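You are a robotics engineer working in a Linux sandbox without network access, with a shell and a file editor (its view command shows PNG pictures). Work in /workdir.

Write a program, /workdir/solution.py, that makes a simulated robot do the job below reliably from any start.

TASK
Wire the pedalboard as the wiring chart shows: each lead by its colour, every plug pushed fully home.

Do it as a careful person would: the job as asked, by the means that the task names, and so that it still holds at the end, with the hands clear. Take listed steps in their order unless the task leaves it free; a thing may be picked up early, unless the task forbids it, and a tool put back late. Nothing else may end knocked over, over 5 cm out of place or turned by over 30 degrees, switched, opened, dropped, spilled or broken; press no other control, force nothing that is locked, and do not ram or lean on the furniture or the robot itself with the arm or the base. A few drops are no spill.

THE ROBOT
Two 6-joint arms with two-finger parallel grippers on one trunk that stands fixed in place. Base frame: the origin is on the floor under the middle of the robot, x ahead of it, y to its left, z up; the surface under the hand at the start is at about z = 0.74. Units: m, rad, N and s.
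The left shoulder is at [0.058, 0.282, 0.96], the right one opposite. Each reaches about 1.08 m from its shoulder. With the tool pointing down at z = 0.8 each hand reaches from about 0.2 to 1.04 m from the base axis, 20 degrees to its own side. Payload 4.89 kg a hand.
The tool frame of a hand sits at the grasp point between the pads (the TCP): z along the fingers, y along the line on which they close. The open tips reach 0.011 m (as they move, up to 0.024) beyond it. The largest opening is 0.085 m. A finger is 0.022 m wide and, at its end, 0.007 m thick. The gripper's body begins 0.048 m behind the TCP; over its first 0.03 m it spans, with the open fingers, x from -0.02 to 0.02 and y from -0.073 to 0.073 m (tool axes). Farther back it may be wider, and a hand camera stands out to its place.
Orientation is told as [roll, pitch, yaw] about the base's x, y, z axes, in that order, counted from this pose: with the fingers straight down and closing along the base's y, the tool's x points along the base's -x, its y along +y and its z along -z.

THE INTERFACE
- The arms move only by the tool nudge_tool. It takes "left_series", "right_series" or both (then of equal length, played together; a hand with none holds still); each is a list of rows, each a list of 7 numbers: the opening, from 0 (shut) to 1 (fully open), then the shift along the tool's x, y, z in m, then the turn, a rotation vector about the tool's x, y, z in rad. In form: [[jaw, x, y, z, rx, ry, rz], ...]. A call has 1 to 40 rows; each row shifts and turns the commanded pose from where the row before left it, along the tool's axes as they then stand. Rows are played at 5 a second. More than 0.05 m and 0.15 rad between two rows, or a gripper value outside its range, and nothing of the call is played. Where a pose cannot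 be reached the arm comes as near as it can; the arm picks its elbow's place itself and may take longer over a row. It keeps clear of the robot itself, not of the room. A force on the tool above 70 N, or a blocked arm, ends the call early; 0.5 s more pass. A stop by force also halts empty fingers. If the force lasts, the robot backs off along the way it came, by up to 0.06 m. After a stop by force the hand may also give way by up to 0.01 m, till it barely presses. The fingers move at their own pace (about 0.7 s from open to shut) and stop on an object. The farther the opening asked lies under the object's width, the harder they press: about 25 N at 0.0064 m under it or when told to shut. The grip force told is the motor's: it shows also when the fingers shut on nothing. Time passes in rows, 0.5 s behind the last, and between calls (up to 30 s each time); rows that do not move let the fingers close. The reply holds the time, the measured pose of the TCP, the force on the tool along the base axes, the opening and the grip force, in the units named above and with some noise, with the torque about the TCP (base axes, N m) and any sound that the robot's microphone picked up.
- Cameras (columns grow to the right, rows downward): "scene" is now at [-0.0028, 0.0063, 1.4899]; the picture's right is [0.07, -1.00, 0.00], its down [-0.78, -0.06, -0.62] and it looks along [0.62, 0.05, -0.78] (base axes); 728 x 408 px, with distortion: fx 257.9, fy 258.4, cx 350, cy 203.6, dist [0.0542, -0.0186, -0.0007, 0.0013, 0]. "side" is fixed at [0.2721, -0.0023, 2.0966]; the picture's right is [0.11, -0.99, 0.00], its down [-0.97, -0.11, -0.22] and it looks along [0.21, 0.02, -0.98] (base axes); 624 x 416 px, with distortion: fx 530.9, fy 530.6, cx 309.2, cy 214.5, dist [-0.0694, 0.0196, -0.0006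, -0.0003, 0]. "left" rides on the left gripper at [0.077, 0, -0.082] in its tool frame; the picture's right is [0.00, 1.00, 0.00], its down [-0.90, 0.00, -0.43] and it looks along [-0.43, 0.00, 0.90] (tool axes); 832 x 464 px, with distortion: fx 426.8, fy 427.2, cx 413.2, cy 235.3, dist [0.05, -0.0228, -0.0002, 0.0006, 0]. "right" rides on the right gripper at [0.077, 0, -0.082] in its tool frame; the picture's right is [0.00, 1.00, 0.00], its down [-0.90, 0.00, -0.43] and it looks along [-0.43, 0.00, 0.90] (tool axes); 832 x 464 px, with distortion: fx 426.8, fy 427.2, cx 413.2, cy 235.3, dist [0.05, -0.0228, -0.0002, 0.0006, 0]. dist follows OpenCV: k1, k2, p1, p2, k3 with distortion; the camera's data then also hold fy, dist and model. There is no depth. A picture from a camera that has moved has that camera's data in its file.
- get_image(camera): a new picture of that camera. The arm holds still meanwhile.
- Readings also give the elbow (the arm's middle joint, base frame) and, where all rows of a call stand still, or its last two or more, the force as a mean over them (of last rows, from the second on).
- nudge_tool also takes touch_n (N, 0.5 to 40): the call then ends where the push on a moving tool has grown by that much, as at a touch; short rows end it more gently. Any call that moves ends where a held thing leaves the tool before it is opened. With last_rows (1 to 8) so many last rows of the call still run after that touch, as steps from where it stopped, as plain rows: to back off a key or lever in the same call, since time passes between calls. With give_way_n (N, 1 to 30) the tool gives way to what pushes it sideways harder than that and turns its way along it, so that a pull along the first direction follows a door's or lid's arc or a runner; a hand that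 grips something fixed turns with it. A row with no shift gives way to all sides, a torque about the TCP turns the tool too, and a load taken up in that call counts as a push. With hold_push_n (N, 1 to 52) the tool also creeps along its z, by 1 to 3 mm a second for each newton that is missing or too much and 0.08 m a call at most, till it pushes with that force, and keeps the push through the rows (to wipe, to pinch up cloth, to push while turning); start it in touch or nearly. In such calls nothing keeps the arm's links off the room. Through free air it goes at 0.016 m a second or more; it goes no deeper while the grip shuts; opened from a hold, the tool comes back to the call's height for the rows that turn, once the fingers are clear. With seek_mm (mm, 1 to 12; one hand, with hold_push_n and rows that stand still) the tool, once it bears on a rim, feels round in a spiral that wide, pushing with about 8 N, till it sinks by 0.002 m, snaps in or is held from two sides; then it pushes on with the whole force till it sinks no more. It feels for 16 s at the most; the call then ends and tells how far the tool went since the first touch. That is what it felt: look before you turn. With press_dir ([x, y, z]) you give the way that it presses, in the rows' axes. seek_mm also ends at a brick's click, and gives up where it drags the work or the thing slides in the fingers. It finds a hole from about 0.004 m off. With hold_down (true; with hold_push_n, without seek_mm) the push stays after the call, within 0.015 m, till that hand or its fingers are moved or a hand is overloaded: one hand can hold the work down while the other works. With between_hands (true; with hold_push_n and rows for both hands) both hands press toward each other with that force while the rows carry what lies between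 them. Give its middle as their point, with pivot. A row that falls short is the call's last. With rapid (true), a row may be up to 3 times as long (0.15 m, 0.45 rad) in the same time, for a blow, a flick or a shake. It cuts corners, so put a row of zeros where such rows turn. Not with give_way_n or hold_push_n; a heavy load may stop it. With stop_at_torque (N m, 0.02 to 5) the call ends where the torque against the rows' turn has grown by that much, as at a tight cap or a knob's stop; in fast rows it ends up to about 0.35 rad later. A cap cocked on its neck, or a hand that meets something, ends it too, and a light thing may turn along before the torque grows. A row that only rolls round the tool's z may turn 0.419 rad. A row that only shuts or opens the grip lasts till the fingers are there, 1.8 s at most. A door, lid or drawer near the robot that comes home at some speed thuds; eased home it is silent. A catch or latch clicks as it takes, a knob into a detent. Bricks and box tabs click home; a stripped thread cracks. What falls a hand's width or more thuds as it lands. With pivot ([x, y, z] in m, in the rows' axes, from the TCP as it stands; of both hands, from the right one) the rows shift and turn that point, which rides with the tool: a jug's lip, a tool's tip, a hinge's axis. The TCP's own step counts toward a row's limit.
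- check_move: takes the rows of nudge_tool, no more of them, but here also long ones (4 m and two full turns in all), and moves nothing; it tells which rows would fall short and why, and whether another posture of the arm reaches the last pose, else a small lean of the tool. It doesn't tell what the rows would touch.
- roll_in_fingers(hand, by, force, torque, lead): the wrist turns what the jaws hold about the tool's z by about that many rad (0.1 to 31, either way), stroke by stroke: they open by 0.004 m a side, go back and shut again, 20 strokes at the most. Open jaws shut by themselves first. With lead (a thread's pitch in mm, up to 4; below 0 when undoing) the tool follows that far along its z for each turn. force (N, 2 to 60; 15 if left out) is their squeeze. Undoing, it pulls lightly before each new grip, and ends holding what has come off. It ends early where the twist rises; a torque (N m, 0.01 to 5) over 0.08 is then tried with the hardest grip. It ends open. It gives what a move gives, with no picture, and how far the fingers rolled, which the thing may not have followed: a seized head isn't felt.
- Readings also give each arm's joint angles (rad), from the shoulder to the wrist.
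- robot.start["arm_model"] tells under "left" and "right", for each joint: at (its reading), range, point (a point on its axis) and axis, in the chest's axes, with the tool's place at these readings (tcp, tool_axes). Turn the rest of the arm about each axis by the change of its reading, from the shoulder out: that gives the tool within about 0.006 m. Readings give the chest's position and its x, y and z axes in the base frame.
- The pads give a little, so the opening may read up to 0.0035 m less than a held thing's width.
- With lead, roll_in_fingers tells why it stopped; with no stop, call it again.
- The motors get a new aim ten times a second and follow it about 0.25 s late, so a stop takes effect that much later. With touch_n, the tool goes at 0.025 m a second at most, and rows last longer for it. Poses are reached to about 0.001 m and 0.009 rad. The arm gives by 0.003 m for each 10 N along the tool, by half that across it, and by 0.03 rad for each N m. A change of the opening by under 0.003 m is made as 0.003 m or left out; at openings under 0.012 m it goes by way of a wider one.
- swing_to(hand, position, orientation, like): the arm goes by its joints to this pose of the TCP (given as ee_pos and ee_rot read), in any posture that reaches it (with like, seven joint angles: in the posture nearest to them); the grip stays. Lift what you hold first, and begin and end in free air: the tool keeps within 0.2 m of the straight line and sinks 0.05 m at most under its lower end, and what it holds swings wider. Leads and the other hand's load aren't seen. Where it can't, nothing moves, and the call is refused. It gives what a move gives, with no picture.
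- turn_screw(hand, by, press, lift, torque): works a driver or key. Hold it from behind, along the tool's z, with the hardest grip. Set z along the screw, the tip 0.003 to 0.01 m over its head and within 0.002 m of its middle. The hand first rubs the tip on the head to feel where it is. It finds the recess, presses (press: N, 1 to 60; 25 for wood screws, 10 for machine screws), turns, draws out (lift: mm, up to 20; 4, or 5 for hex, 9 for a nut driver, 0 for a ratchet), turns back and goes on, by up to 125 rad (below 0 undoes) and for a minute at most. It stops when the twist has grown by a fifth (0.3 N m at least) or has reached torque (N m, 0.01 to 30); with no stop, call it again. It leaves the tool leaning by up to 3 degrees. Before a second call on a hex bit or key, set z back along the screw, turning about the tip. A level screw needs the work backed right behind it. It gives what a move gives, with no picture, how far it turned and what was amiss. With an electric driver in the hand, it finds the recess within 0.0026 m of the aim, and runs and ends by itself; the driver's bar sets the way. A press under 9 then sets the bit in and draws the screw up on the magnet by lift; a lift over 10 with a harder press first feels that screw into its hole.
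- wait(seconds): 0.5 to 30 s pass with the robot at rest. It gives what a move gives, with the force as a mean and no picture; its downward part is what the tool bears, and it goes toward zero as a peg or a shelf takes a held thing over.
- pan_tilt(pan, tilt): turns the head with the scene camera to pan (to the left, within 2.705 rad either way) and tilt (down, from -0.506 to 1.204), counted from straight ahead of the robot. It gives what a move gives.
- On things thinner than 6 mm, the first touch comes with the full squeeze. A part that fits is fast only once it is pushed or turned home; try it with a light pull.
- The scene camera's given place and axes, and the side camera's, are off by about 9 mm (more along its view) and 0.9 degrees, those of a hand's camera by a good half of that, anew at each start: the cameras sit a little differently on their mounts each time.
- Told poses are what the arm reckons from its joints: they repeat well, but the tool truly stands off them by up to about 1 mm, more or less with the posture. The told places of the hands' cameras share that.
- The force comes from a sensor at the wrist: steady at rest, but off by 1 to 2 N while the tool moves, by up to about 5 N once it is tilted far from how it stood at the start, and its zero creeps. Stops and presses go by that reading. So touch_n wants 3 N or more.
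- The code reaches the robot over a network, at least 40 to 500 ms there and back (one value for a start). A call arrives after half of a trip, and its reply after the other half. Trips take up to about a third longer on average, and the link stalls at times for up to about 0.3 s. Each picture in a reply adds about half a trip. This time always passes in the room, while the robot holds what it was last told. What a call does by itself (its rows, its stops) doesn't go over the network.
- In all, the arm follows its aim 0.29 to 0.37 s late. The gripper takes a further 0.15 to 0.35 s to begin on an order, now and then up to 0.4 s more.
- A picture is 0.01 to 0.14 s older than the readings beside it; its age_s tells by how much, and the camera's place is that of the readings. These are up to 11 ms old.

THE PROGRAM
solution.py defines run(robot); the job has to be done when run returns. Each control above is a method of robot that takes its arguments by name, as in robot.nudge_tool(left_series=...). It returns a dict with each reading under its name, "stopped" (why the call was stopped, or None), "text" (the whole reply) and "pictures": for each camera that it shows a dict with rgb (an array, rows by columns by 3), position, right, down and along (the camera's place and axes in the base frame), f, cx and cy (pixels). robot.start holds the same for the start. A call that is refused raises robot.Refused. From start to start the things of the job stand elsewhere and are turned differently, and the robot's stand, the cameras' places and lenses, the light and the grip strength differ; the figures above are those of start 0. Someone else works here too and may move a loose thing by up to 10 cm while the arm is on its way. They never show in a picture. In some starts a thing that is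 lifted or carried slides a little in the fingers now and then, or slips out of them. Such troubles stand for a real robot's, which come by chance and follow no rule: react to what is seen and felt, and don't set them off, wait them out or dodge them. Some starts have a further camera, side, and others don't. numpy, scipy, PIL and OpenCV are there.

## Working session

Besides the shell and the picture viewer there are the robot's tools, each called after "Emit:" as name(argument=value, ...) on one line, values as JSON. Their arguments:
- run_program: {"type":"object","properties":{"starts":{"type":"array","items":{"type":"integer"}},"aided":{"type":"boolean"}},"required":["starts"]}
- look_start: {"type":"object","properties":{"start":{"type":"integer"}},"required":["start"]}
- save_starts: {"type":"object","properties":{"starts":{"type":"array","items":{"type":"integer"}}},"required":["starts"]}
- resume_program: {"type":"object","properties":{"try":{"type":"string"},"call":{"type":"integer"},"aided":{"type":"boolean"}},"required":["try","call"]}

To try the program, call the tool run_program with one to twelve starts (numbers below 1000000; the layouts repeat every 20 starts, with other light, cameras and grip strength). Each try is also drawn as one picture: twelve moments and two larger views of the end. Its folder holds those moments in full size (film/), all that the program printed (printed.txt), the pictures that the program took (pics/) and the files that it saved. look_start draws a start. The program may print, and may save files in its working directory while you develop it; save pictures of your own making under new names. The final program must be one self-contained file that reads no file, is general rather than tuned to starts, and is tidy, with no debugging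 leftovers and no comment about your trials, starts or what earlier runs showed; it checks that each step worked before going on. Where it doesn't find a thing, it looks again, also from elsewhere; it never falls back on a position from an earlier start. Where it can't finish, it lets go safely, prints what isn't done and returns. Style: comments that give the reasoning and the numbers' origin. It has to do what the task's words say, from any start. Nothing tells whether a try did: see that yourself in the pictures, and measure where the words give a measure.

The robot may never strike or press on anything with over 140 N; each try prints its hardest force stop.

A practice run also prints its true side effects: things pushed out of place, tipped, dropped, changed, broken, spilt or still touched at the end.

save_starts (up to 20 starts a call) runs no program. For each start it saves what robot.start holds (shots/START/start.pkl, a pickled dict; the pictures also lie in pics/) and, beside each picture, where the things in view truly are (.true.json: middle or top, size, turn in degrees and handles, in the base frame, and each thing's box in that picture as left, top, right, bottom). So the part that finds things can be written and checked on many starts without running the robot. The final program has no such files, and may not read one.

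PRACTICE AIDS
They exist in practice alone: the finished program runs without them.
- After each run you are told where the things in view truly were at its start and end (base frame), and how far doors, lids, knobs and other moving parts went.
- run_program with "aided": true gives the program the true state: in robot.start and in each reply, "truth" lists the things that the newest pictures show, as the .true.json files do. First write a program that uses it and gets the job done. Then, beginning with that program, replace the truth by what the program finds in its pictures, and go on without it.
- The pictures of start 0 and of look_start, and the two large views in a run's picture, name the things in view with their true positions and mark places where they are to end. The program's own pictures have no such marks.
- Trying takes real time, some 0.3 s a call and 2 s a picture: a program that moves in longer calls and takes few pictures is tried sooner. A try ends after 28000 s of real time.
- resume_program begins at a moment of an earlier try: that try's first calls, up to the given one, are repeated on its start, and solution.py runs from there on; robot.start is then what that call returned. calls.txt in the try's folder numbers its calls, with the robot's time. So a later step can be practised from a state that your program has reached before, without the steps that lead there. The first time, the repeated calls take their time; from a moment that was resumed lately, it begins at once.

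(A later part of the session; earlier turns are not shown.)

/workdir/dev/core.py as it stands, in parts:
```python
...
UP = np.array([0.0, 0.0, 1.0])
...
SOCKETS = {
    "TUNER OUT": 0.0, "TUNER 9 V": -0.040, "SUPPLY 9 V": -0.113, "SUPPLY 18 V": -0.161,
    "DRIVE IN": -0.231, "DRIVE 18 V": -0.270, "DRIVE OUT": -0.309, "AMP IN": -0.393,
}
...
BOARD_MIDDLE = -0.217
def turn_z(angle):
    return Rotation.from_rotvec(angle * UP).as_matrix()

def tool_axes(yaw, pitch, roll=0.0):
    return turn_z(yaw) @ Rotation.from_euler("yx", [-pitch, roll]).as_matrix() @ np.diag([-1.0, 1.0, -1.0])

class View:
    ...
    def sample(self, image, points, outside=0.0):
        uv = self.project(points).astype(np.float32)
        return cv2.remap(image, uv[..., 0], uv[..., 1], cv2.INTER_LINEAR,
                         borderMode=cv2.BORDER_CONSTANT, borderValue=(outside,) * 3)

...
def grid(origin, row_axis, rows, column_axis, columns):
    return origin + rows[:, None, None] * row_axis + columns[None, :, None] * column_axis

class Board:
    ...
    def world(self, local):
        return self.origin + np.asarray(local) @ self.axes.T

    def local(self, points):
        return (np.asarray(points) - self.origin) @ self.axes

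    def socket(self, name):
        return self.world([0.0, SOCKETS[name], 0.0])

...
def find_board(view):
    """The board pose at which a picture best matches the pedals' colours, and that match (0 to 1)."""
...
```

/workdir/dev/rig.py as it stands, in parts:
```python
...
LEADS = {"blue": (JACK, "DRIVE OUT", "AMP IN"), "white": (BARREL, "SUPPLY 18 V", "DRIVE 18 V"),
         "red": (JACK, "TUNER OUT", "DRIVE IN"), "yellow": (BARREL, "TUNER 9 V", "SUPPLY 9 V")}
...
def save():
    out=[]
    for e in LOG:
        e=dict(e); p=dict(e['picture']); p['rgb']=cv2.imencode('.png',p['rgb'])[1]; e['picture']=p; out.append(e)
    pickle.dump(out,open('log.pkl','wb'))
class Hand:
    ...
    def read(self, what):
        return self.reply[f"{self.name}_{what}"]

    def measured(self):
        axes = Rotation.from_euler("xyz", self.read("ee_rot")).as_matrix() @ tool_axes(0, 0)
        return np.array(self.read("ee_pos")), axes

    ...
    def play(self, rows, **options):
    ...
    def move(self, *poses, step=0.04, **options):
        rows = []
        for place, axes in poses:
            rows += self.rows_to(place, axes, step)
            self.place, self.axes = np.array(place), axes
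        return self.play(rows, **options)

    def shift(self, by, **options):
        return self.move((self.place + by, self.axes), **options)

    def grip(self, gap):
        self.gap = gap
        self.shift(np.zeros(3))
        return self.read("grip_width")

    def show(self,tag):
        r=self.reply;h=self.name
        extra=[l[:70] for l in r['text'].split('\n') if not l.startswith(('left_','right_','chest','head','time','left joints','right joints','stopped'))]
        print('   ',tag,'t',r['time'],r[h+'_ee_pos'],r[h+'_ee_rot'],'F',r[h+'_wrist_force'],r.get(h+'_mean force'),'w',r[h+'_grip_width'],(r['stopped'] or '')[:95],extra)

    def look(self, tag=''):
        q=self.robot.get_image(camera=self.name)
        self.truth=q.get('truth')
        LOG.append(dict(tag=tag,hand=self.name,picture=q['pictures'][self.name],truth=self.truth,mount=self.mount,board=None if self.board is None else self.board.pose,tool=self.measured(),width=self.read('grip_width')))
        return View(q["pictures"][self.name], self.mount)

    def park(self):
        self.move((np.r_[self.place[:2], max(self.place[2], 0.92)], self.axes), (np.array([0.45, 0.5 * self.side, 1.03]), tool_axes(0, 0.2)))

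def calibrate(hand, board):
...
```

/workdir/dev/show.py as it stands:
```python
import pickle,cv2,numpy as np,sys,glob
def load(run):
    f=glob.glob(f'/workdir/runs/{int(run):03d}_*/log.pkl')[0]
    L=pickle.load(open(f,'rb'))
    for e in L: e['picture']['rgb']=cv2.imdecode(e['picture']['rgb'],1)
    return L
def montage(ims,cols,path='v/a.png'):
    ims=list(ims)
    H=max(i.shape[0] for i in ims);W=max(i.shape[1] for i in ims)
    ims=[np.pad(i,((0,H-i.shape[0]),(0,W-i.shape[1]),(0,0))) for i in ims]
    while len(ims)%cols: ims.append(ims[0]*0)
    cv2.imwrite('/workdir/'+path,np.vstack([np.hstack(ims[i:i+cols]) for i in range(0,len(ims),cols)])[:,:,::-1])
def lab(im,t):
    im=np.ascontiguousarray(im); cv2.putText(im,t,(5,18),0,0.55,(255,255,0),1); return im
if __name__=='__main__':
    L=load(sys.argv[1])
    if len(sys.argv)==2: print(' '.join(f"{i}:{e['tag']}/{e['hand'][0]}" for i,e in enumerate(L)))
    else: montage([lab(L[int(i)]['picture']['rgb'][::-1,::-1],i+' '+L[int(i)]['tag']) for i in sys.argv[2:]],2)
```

View /workdir/v/a.png

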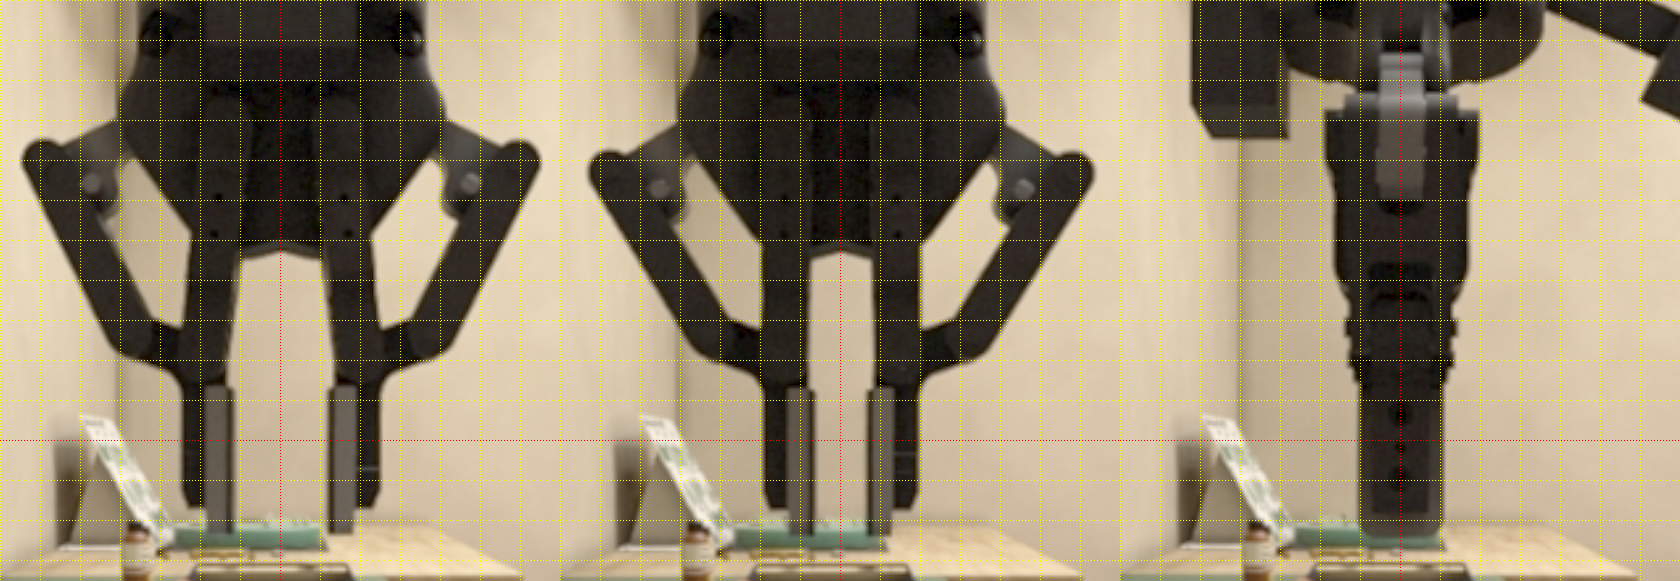

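```bash
cd /workdir; python3 -c "
import sys; sys.path.insert(0,'dev')
from show import *
from core import *
L=load(4)
ims=[]
for i,name,near in ((12,'blue',(0.626,-0.221)),(48,'red',(0.606,0.021)),(30,'white',(0.533,-0.02)),(66,'yellow',(0.642,0.077)),(82,'blue',(0.676,-0.089)),(66,'white',(0.67,0.059))):
    e=L[i]; v=View(e['picture'],e['mount'])
    t=min([t for t in e['truth'] if t['name']==name+' plug'],key=lambda t:np.hypot(*(np.array(t['centre'][:2])-near)))
    A=turn_z(np.radians(t['yaw']+90)); c=np.array(t['centre'])
    print(t,(v.place-c)@A)
    im=v.sample(v.rgb,grid(c,A[:,1],np.arange(-0.012,0.012,1/14000),A[:,0],np.arange(-0.045,0.045,1/14000)))
    for k in range(0,im.shape[1],70): im[::4,k]=(0,255,255) if k!=630 else (255,0,255)
    im[168,::4]=(0,255,255)
    ims.append(im[30:-30])
montage(ims,1)
"
```

```text
{'name': 'blue plug', 'centre': [0.626, -0.221, 0.747], 'size': [0.014, 0.014, 0.074], 'yaw': -82.0, 'tilt': 90, 'foot_top_z': [0.74, 0.754]} [-0.0294836  -0.0004989   0.19268299]
{'name': 'red plug', 'centre': [0.606, 0.021, 0.747], 'size': [0.014, 0.014, 0.074], 'yaw': -91.0, 'tilt': 90, 'foot_top_z': [0.74, 0.754]} [-0.03359253 -0.00131199  0.19534413]
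{'name': 'white plug', 'centre': [0.533, -0.02, 0.746], 'size': [0.012, 0.012, 0.046], 'yaw': -111.0, 'tilt': 90, 'foot_top_z': [0.739, 0.752]} [-0.0243163  -0.00119444  0.19192906]
{'name': 'yellow plug', 'centre': [0.642, 0.077, 0.746], 'size': [0.012, 0.012, 0.046], 'yaw': -91.0, 'tilt': 90, 'foot_top_z': [0.74, 0.752]} [-0.02749568 -0.00240453  0.19384282]
{'name': 'blue plug', 'centre': [0.676, -0.089, 0.781], 'size': [0.014, 0.014, 0.074], 'yaw': -90.0, 'tilt': 90, 'foot_top_z': [0.773, 0.789]} [-0.17629998  0.24947084  0.3692422 ]
{'name': 'white plug', 'centre': [0.67, 0.059, 0.782], 'size': [0.012, 0.012, 0.046], 'yaw': -90.0, 'tilt': 88, 'foot_top_z': [0.774, 0.789]} [-0.05553346  0.01607571  0.15784282]
```

View /workdir/v/a.png

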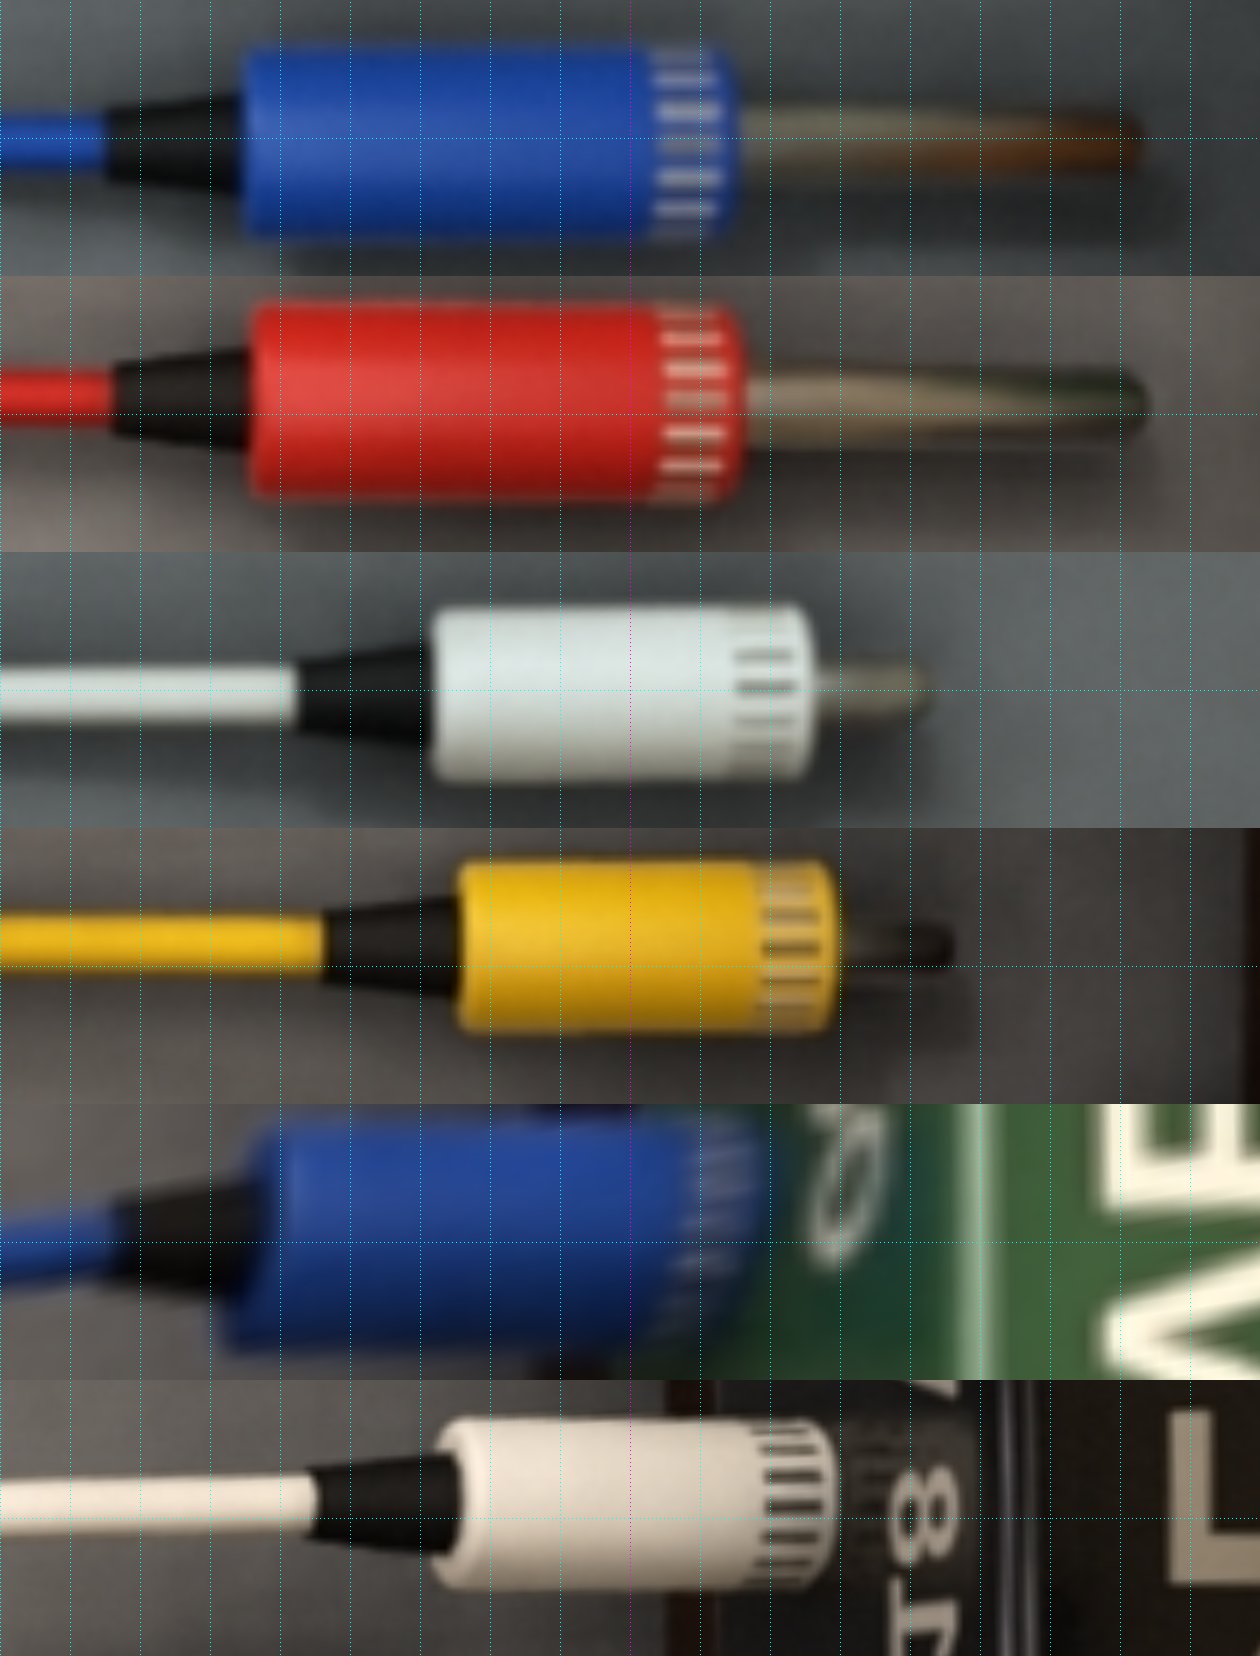

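```bash
cd /workdir; cat > dev/plan.py <<'EOF'
from rig import *
from functools import lru_cache
BOOT = 0.010
CORD_RADIUS = 0.002
CORD_LENGTH = 0.33
LEAN = 0.2
FINGER_REACH = 0.024
GRIP_BACK = 0.016
PLAY = 0.010
SEAT = 0.0013

def unit(v):
    return v / np.linalg.norm(v, axis=-1, keepdims=True)

class Plug:
    def __init__(self, colour, nose, yaw, tilt=0.0, socket=None):
        self.colour, self.kind = colour, LEADS[colour][0]
        self.nose, self.yaw, self.tilt, self.socket = np.array(nose, float), yaw, tilt, socket
        self.axes = Rotation.from_euler("yz", [-tilt, yaw]).as_matrix()
        self.axis = self.axes[:, 0]
        self.tail = self.behind(self.kind.body + BOOT)

    def behind(self, distance):
        return self.nose - np.multiply.outer(distance, self.axis)

    def grip_pose(self):
        axes = tool_axes(self.yaw, LEAN + self.tilt)
        return self.behind(GRIP_BACK) - axes[:, 2] * (FINGER_REACH + 0.003 - self.kind.radius), axes

def seated(colour, socket, board):
    return Plug(colour, board.socket(socket) + SEAT * board.inward, board.yaw, socket=socket)

def cord_between(one, other, table):
    t = np.linspace(0, 1, 70)[:, None]
    for handle in np.arange(0.02, 0.3, 0.01):
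        cord = ((1 - t) ** 3 * one.tail + 3 * t * (1 - t) ** 2 * (one.tail - handle * one.axis)
                + 3 * t ** 2 * (1 - t) * (other.tail - handle * other.axis) + t ** 3 * other.tail)
        if np.linalg.norm(np.diff(cord, axis=0), axis=1).sum() >= CORD_LENGTH:
            break
    cord[:, 2] = np.maximum(cord[:, 2] - 0.03 * np.sin(np.pi * t[:, 0]) ** 2, table + CORD_RADIUS)
    return cord

def clearance(place, axes, gap, points):
    if not len(points):
        return 1.0
    x, y, z = ((points - place) @ axes).T
    half_x = np.interp(z, [-0.05, -0.035, -0.015], [0.02, 0.013, 0.011])
    half_y = gap / 2 + np.interp(z, [-0.07, -0.024, -0.017, 0.016, 0.018], [0.054, 0.030, 0.0135, 0.0135, 0.007])
    return float(np.max([np.abs(x) - half_x, np.abs(y) - half_y, z - FINGER_REACH - 0.004], axis=0).min())

def room_for(plug, others, cords):
    place, axes = plug.grip_pose()
    gap = 2 * plug.kind.radius + PLAY
    room = [clearance(place, axes, gap, o.behind(np.linspace(0, o.kind.body + 0.005, 8))) - o.kind.radius for o in others]
    for colour, cord in cords.items():
        if colour == plug.colour:
            cord = cord[np.linalg.norm(cord - plug.tail, axis=1) > 0.025]
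        room.append(clearance(place, axes, gap, cord) - CORD_RADIUS)
    return min(room)

def plan(plugs, cords, board):
    """plugs: {socket: Plug}; cost of each possible next socket."""
    home = {s: seated(p.colour, s, board) for s, p in plugs.items()}
    mate = {a: b for _, *pair in LEADS.values() for a, b in (pair, pair[::-1])}
    done_now = frozenset(s for s, p in plugs.items() if p.socket)

    @lru_cache(None)
    def lead_after(first, second, first_in, second_in):
        ends = [home[first] if first_in else plugs[first], home[second] if second_in else plugs[second]]
        if (first_in, second_in) == (first in done_now, second in done_now) and cords:
            return ends, cords[ends[0].colour], 0.0
        drag = 0.0
        if first_in != second_in:
            fixed, free = (0, 1) if first_in else (1, 0)
            toward = (ends[fixed].tail - ends[free].tail) * [1, 1, 0]
            drag = max(0.0, np.linalg.norm(toward) - 0.24)
            ends[free] = Plug(ends[free].colour, ends[free].nose + drag * unit(toward), ends[free].yaw)
        return ends, cord_between(*ends, board.table), drag

    def step_cost(socket, done):
        ends, lines = {}, {}
        for colour, (_, first, second) in LEADS.items():
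            (ends[first], ends[second]), lines[colour], _ = lead_after(first, second, first in done, second in done)
        room = room_for(ends[socket], [p for s, p in ends.items() if s != socket], lines)
        _, first, second = LEADS[plugs[socket].colour]
        drag = lead_after(first, second, first in done | {socket}, second in done | {socket})[2]
        half_done = sum(mate[s] not in done and mate[s] != socket for s in done)
        return 10 * np.exp(-max(room, 0.0) / 0.005) + 10 * drag + 0.2 * half_done, room

    @lru_cache(None)
    def rest(done):
        return min((step_cost(s, done)[0] + rest(done | {s}) for s in plugs if s not in done), default=0.0)

    options = [(cost + rest(done_now | {s}), room, s) for s in plugs if s not in done_now
               for cost, room in [step_cost(s, done_now)]]
    return sorted(options)
EOF
cat > solution.py <<'EOF'
import sys; sys.path.insert(0,'/workdir/dev')
from plan import *
def run(robot):
    try: job(robot)
    finally: save()
def from_truth(t):
    colour=t['name'].split()[0]; kind=LEADS[colour][0]
    yaw=np.radians(t['yaw']+90); tilt=np.radians(90-t['tilt'])
    p=Plug(colour,t['centre'],yaw,tilt)
    return Plug(colour,p.nose+p.axis*((kind.body+BOOT-kind.pin)/2),yaw,tilt)
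def job(robot):
    L,R=Hand(robot,'left'),Hand(robot,'right')
    L.park(); R.park()
    sc,board=find_board(View(robot.get_image(camera='scene')['pictures']['scene'])); print(sc,board.pose)
    for h in (L,R):
        board=calibrate(h,board); h.park()
    def survey():
        T={}
        for back,side in ((0.07,0.19),(0.19,0.13)):
          for h in (L,R):
            h.gap=0.085
            h.move((h.board.world([-back,BOARD_MIDDLE+side*h.side,0.27]),tool_axes(board.yaw,-0.2)))
            h.look('survey')
            for t in h.truth:
                if 'plug' in t['name'] and not any(o['name']==t['name'] and np.abs(np.subtract(o['centre'],t['centre'])).max()<0.01 for o in T.values()): T[len(T)]=t
        print('  ',' | '.join('%s %s %d %d'%(t['name'][0],np.round(board.local(t['centre'])*1000).astype(int),t['yaw']+90,t['tilt']) for t in sorted(T.values(),key=lambda t:t['name'])))
        out={}
        for colour,(kind,a,b) in LEADS.items():
            P=sorted([from_truth(t) for t in T.values() if t['name']==colour+' plug'],key=lambda p:-p.nose[1])
            for s in (a,b):
                for p in P:
                    if np.linalg.norm(p.nose-board.socket(s))<0.005: p.socket=s; out[s]=p
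            for s,p in zip([s for s in (a,b) if s not in out],[p for p in P if not p.socket]): out[s]=p
        return out
    for rnd in range(11):
        P=survey()
        if len(P)<8: print('missing'); break
        O=plan(P,None,board)
        if not O: print('ALL IN'); break
        print([(round(c,1),round(r*1000),s) for c,r,s in O[:4]])
        _,room,sock=O[0]; p=P[sock]; colour=p.colour; kind=p.kind
        h,o=(L,R) if (p.nose[1]+board.socket(sock)[1])/2>board.world([0,BOARD_MIDDLE,0])[1] else (R,L)
        print(colour,sock,h.name)
        o.park(); b=h.board
        h.move((p.behind(GRIP_BACK-0.03)+UP*0.09,tool_axes(p.yaw,-0.25))); h.look('above '+colour)
        q=min((from_truth(t) for t in h.truth if t['name']==colour+' plug'),key=lambda q:np.linalg.norm(q.nose-p.nose),default=None)
        if q is None or np.linalg.norm(q.nose-p.nose)>0.005: print('MOVED'); h.shift(UP*0.1); continue
        tcp,A=p.grip_pose(); h.gap=2*kind.radius+PLAY
        h.move((tcp-A[:,2]*0.05,A)); h.look('hover '+colour)
        if h.move((tcp-A[:,2]*0.004,A),step=0.015,touch_n=5): h.show('BLOCKED'); h.shift(UP*0.1); continue
        if p.nose[2]<0.74+kind.radius+0.002:
            h.shift(-UP*0.012,step=0.002,touch_n=4); zt=h.place[2]
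            h.shift(UP*0.0015)
        else: h.move((tcp,A)); zt=0
        h.look('straddle '+colour)
        w=h.grip(0); h.look('shut '+colour)
        pm,Am=h.measured()
        held=Am.T@(p.nose-pm); held[1]=0
        A=tool_axes(b.yaw,LEAN); S=b.socket(sock)+SEAT*b.inward
        pre=S-b.inward*(kind.pin+0.006)-A@held
        h.move((np.r_[h.place[:2],pre[2]+0.018],h.axes),(pre+UP*0.018,A),(pre,A),step=0.02); h.look('pre '+colour)
        q=min((from_truth(t) for t in h.truth if t['name']==colour+' plug'),key=lambda q:np.linalg.norm(q.nose-S))
        pm,Am=h.measured()
        print('    zt',zt,'w',w,h.read('grip_width'),'true-believed',np.round((q.nose-pm-Am@held)*1000,1),np.degrees([q.yaw,q.tilt]),[l for l in h.reply['text'].split('\n') if 'heard' in l],h.reply['stopped'])
        if h.read('grip_width')<0.009: h.show('LOST'); h.grip(0.02); h.shift(UP*0.1); continue
        h.shift(b.inward*(kind.pin+0.008),step=0.002,touch_n=5)
        def nose():
            pm,Am=h.measured(); return np.round((b.local(pm+Am@held)-[SEAT,SOCKETS[sock],0])*1000,1)
        n0=nose()
        piv=held+A.T@b.inward*kind.pin*0.5
        h.play([[0,0,0,0,0,0,0]]*5,hold_push_n=22,seek_mm=4,press_dir=[float(x) for x in h.axes.T@b.inward],pivot=[float(x) for x in piv])
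        h.place,h.axes=h.measured()
        print('    nose',n0,nose(),h.read('ee_rot'),h.read('wrist_force'),'snap' in h.reply['text'],(h.reply['stopped'] or '')[25:80])
        h.look('home '+colour)
        h.grip(2*kind.radius+0.008)
        h.move((h.place-h.axes[:,2]*0.035,h.axes),step=0.01); h.look('after '+colour)
        h.shift(UP*0.08)
    L.park();R.park()
EOF
```

```text
(no output)
```

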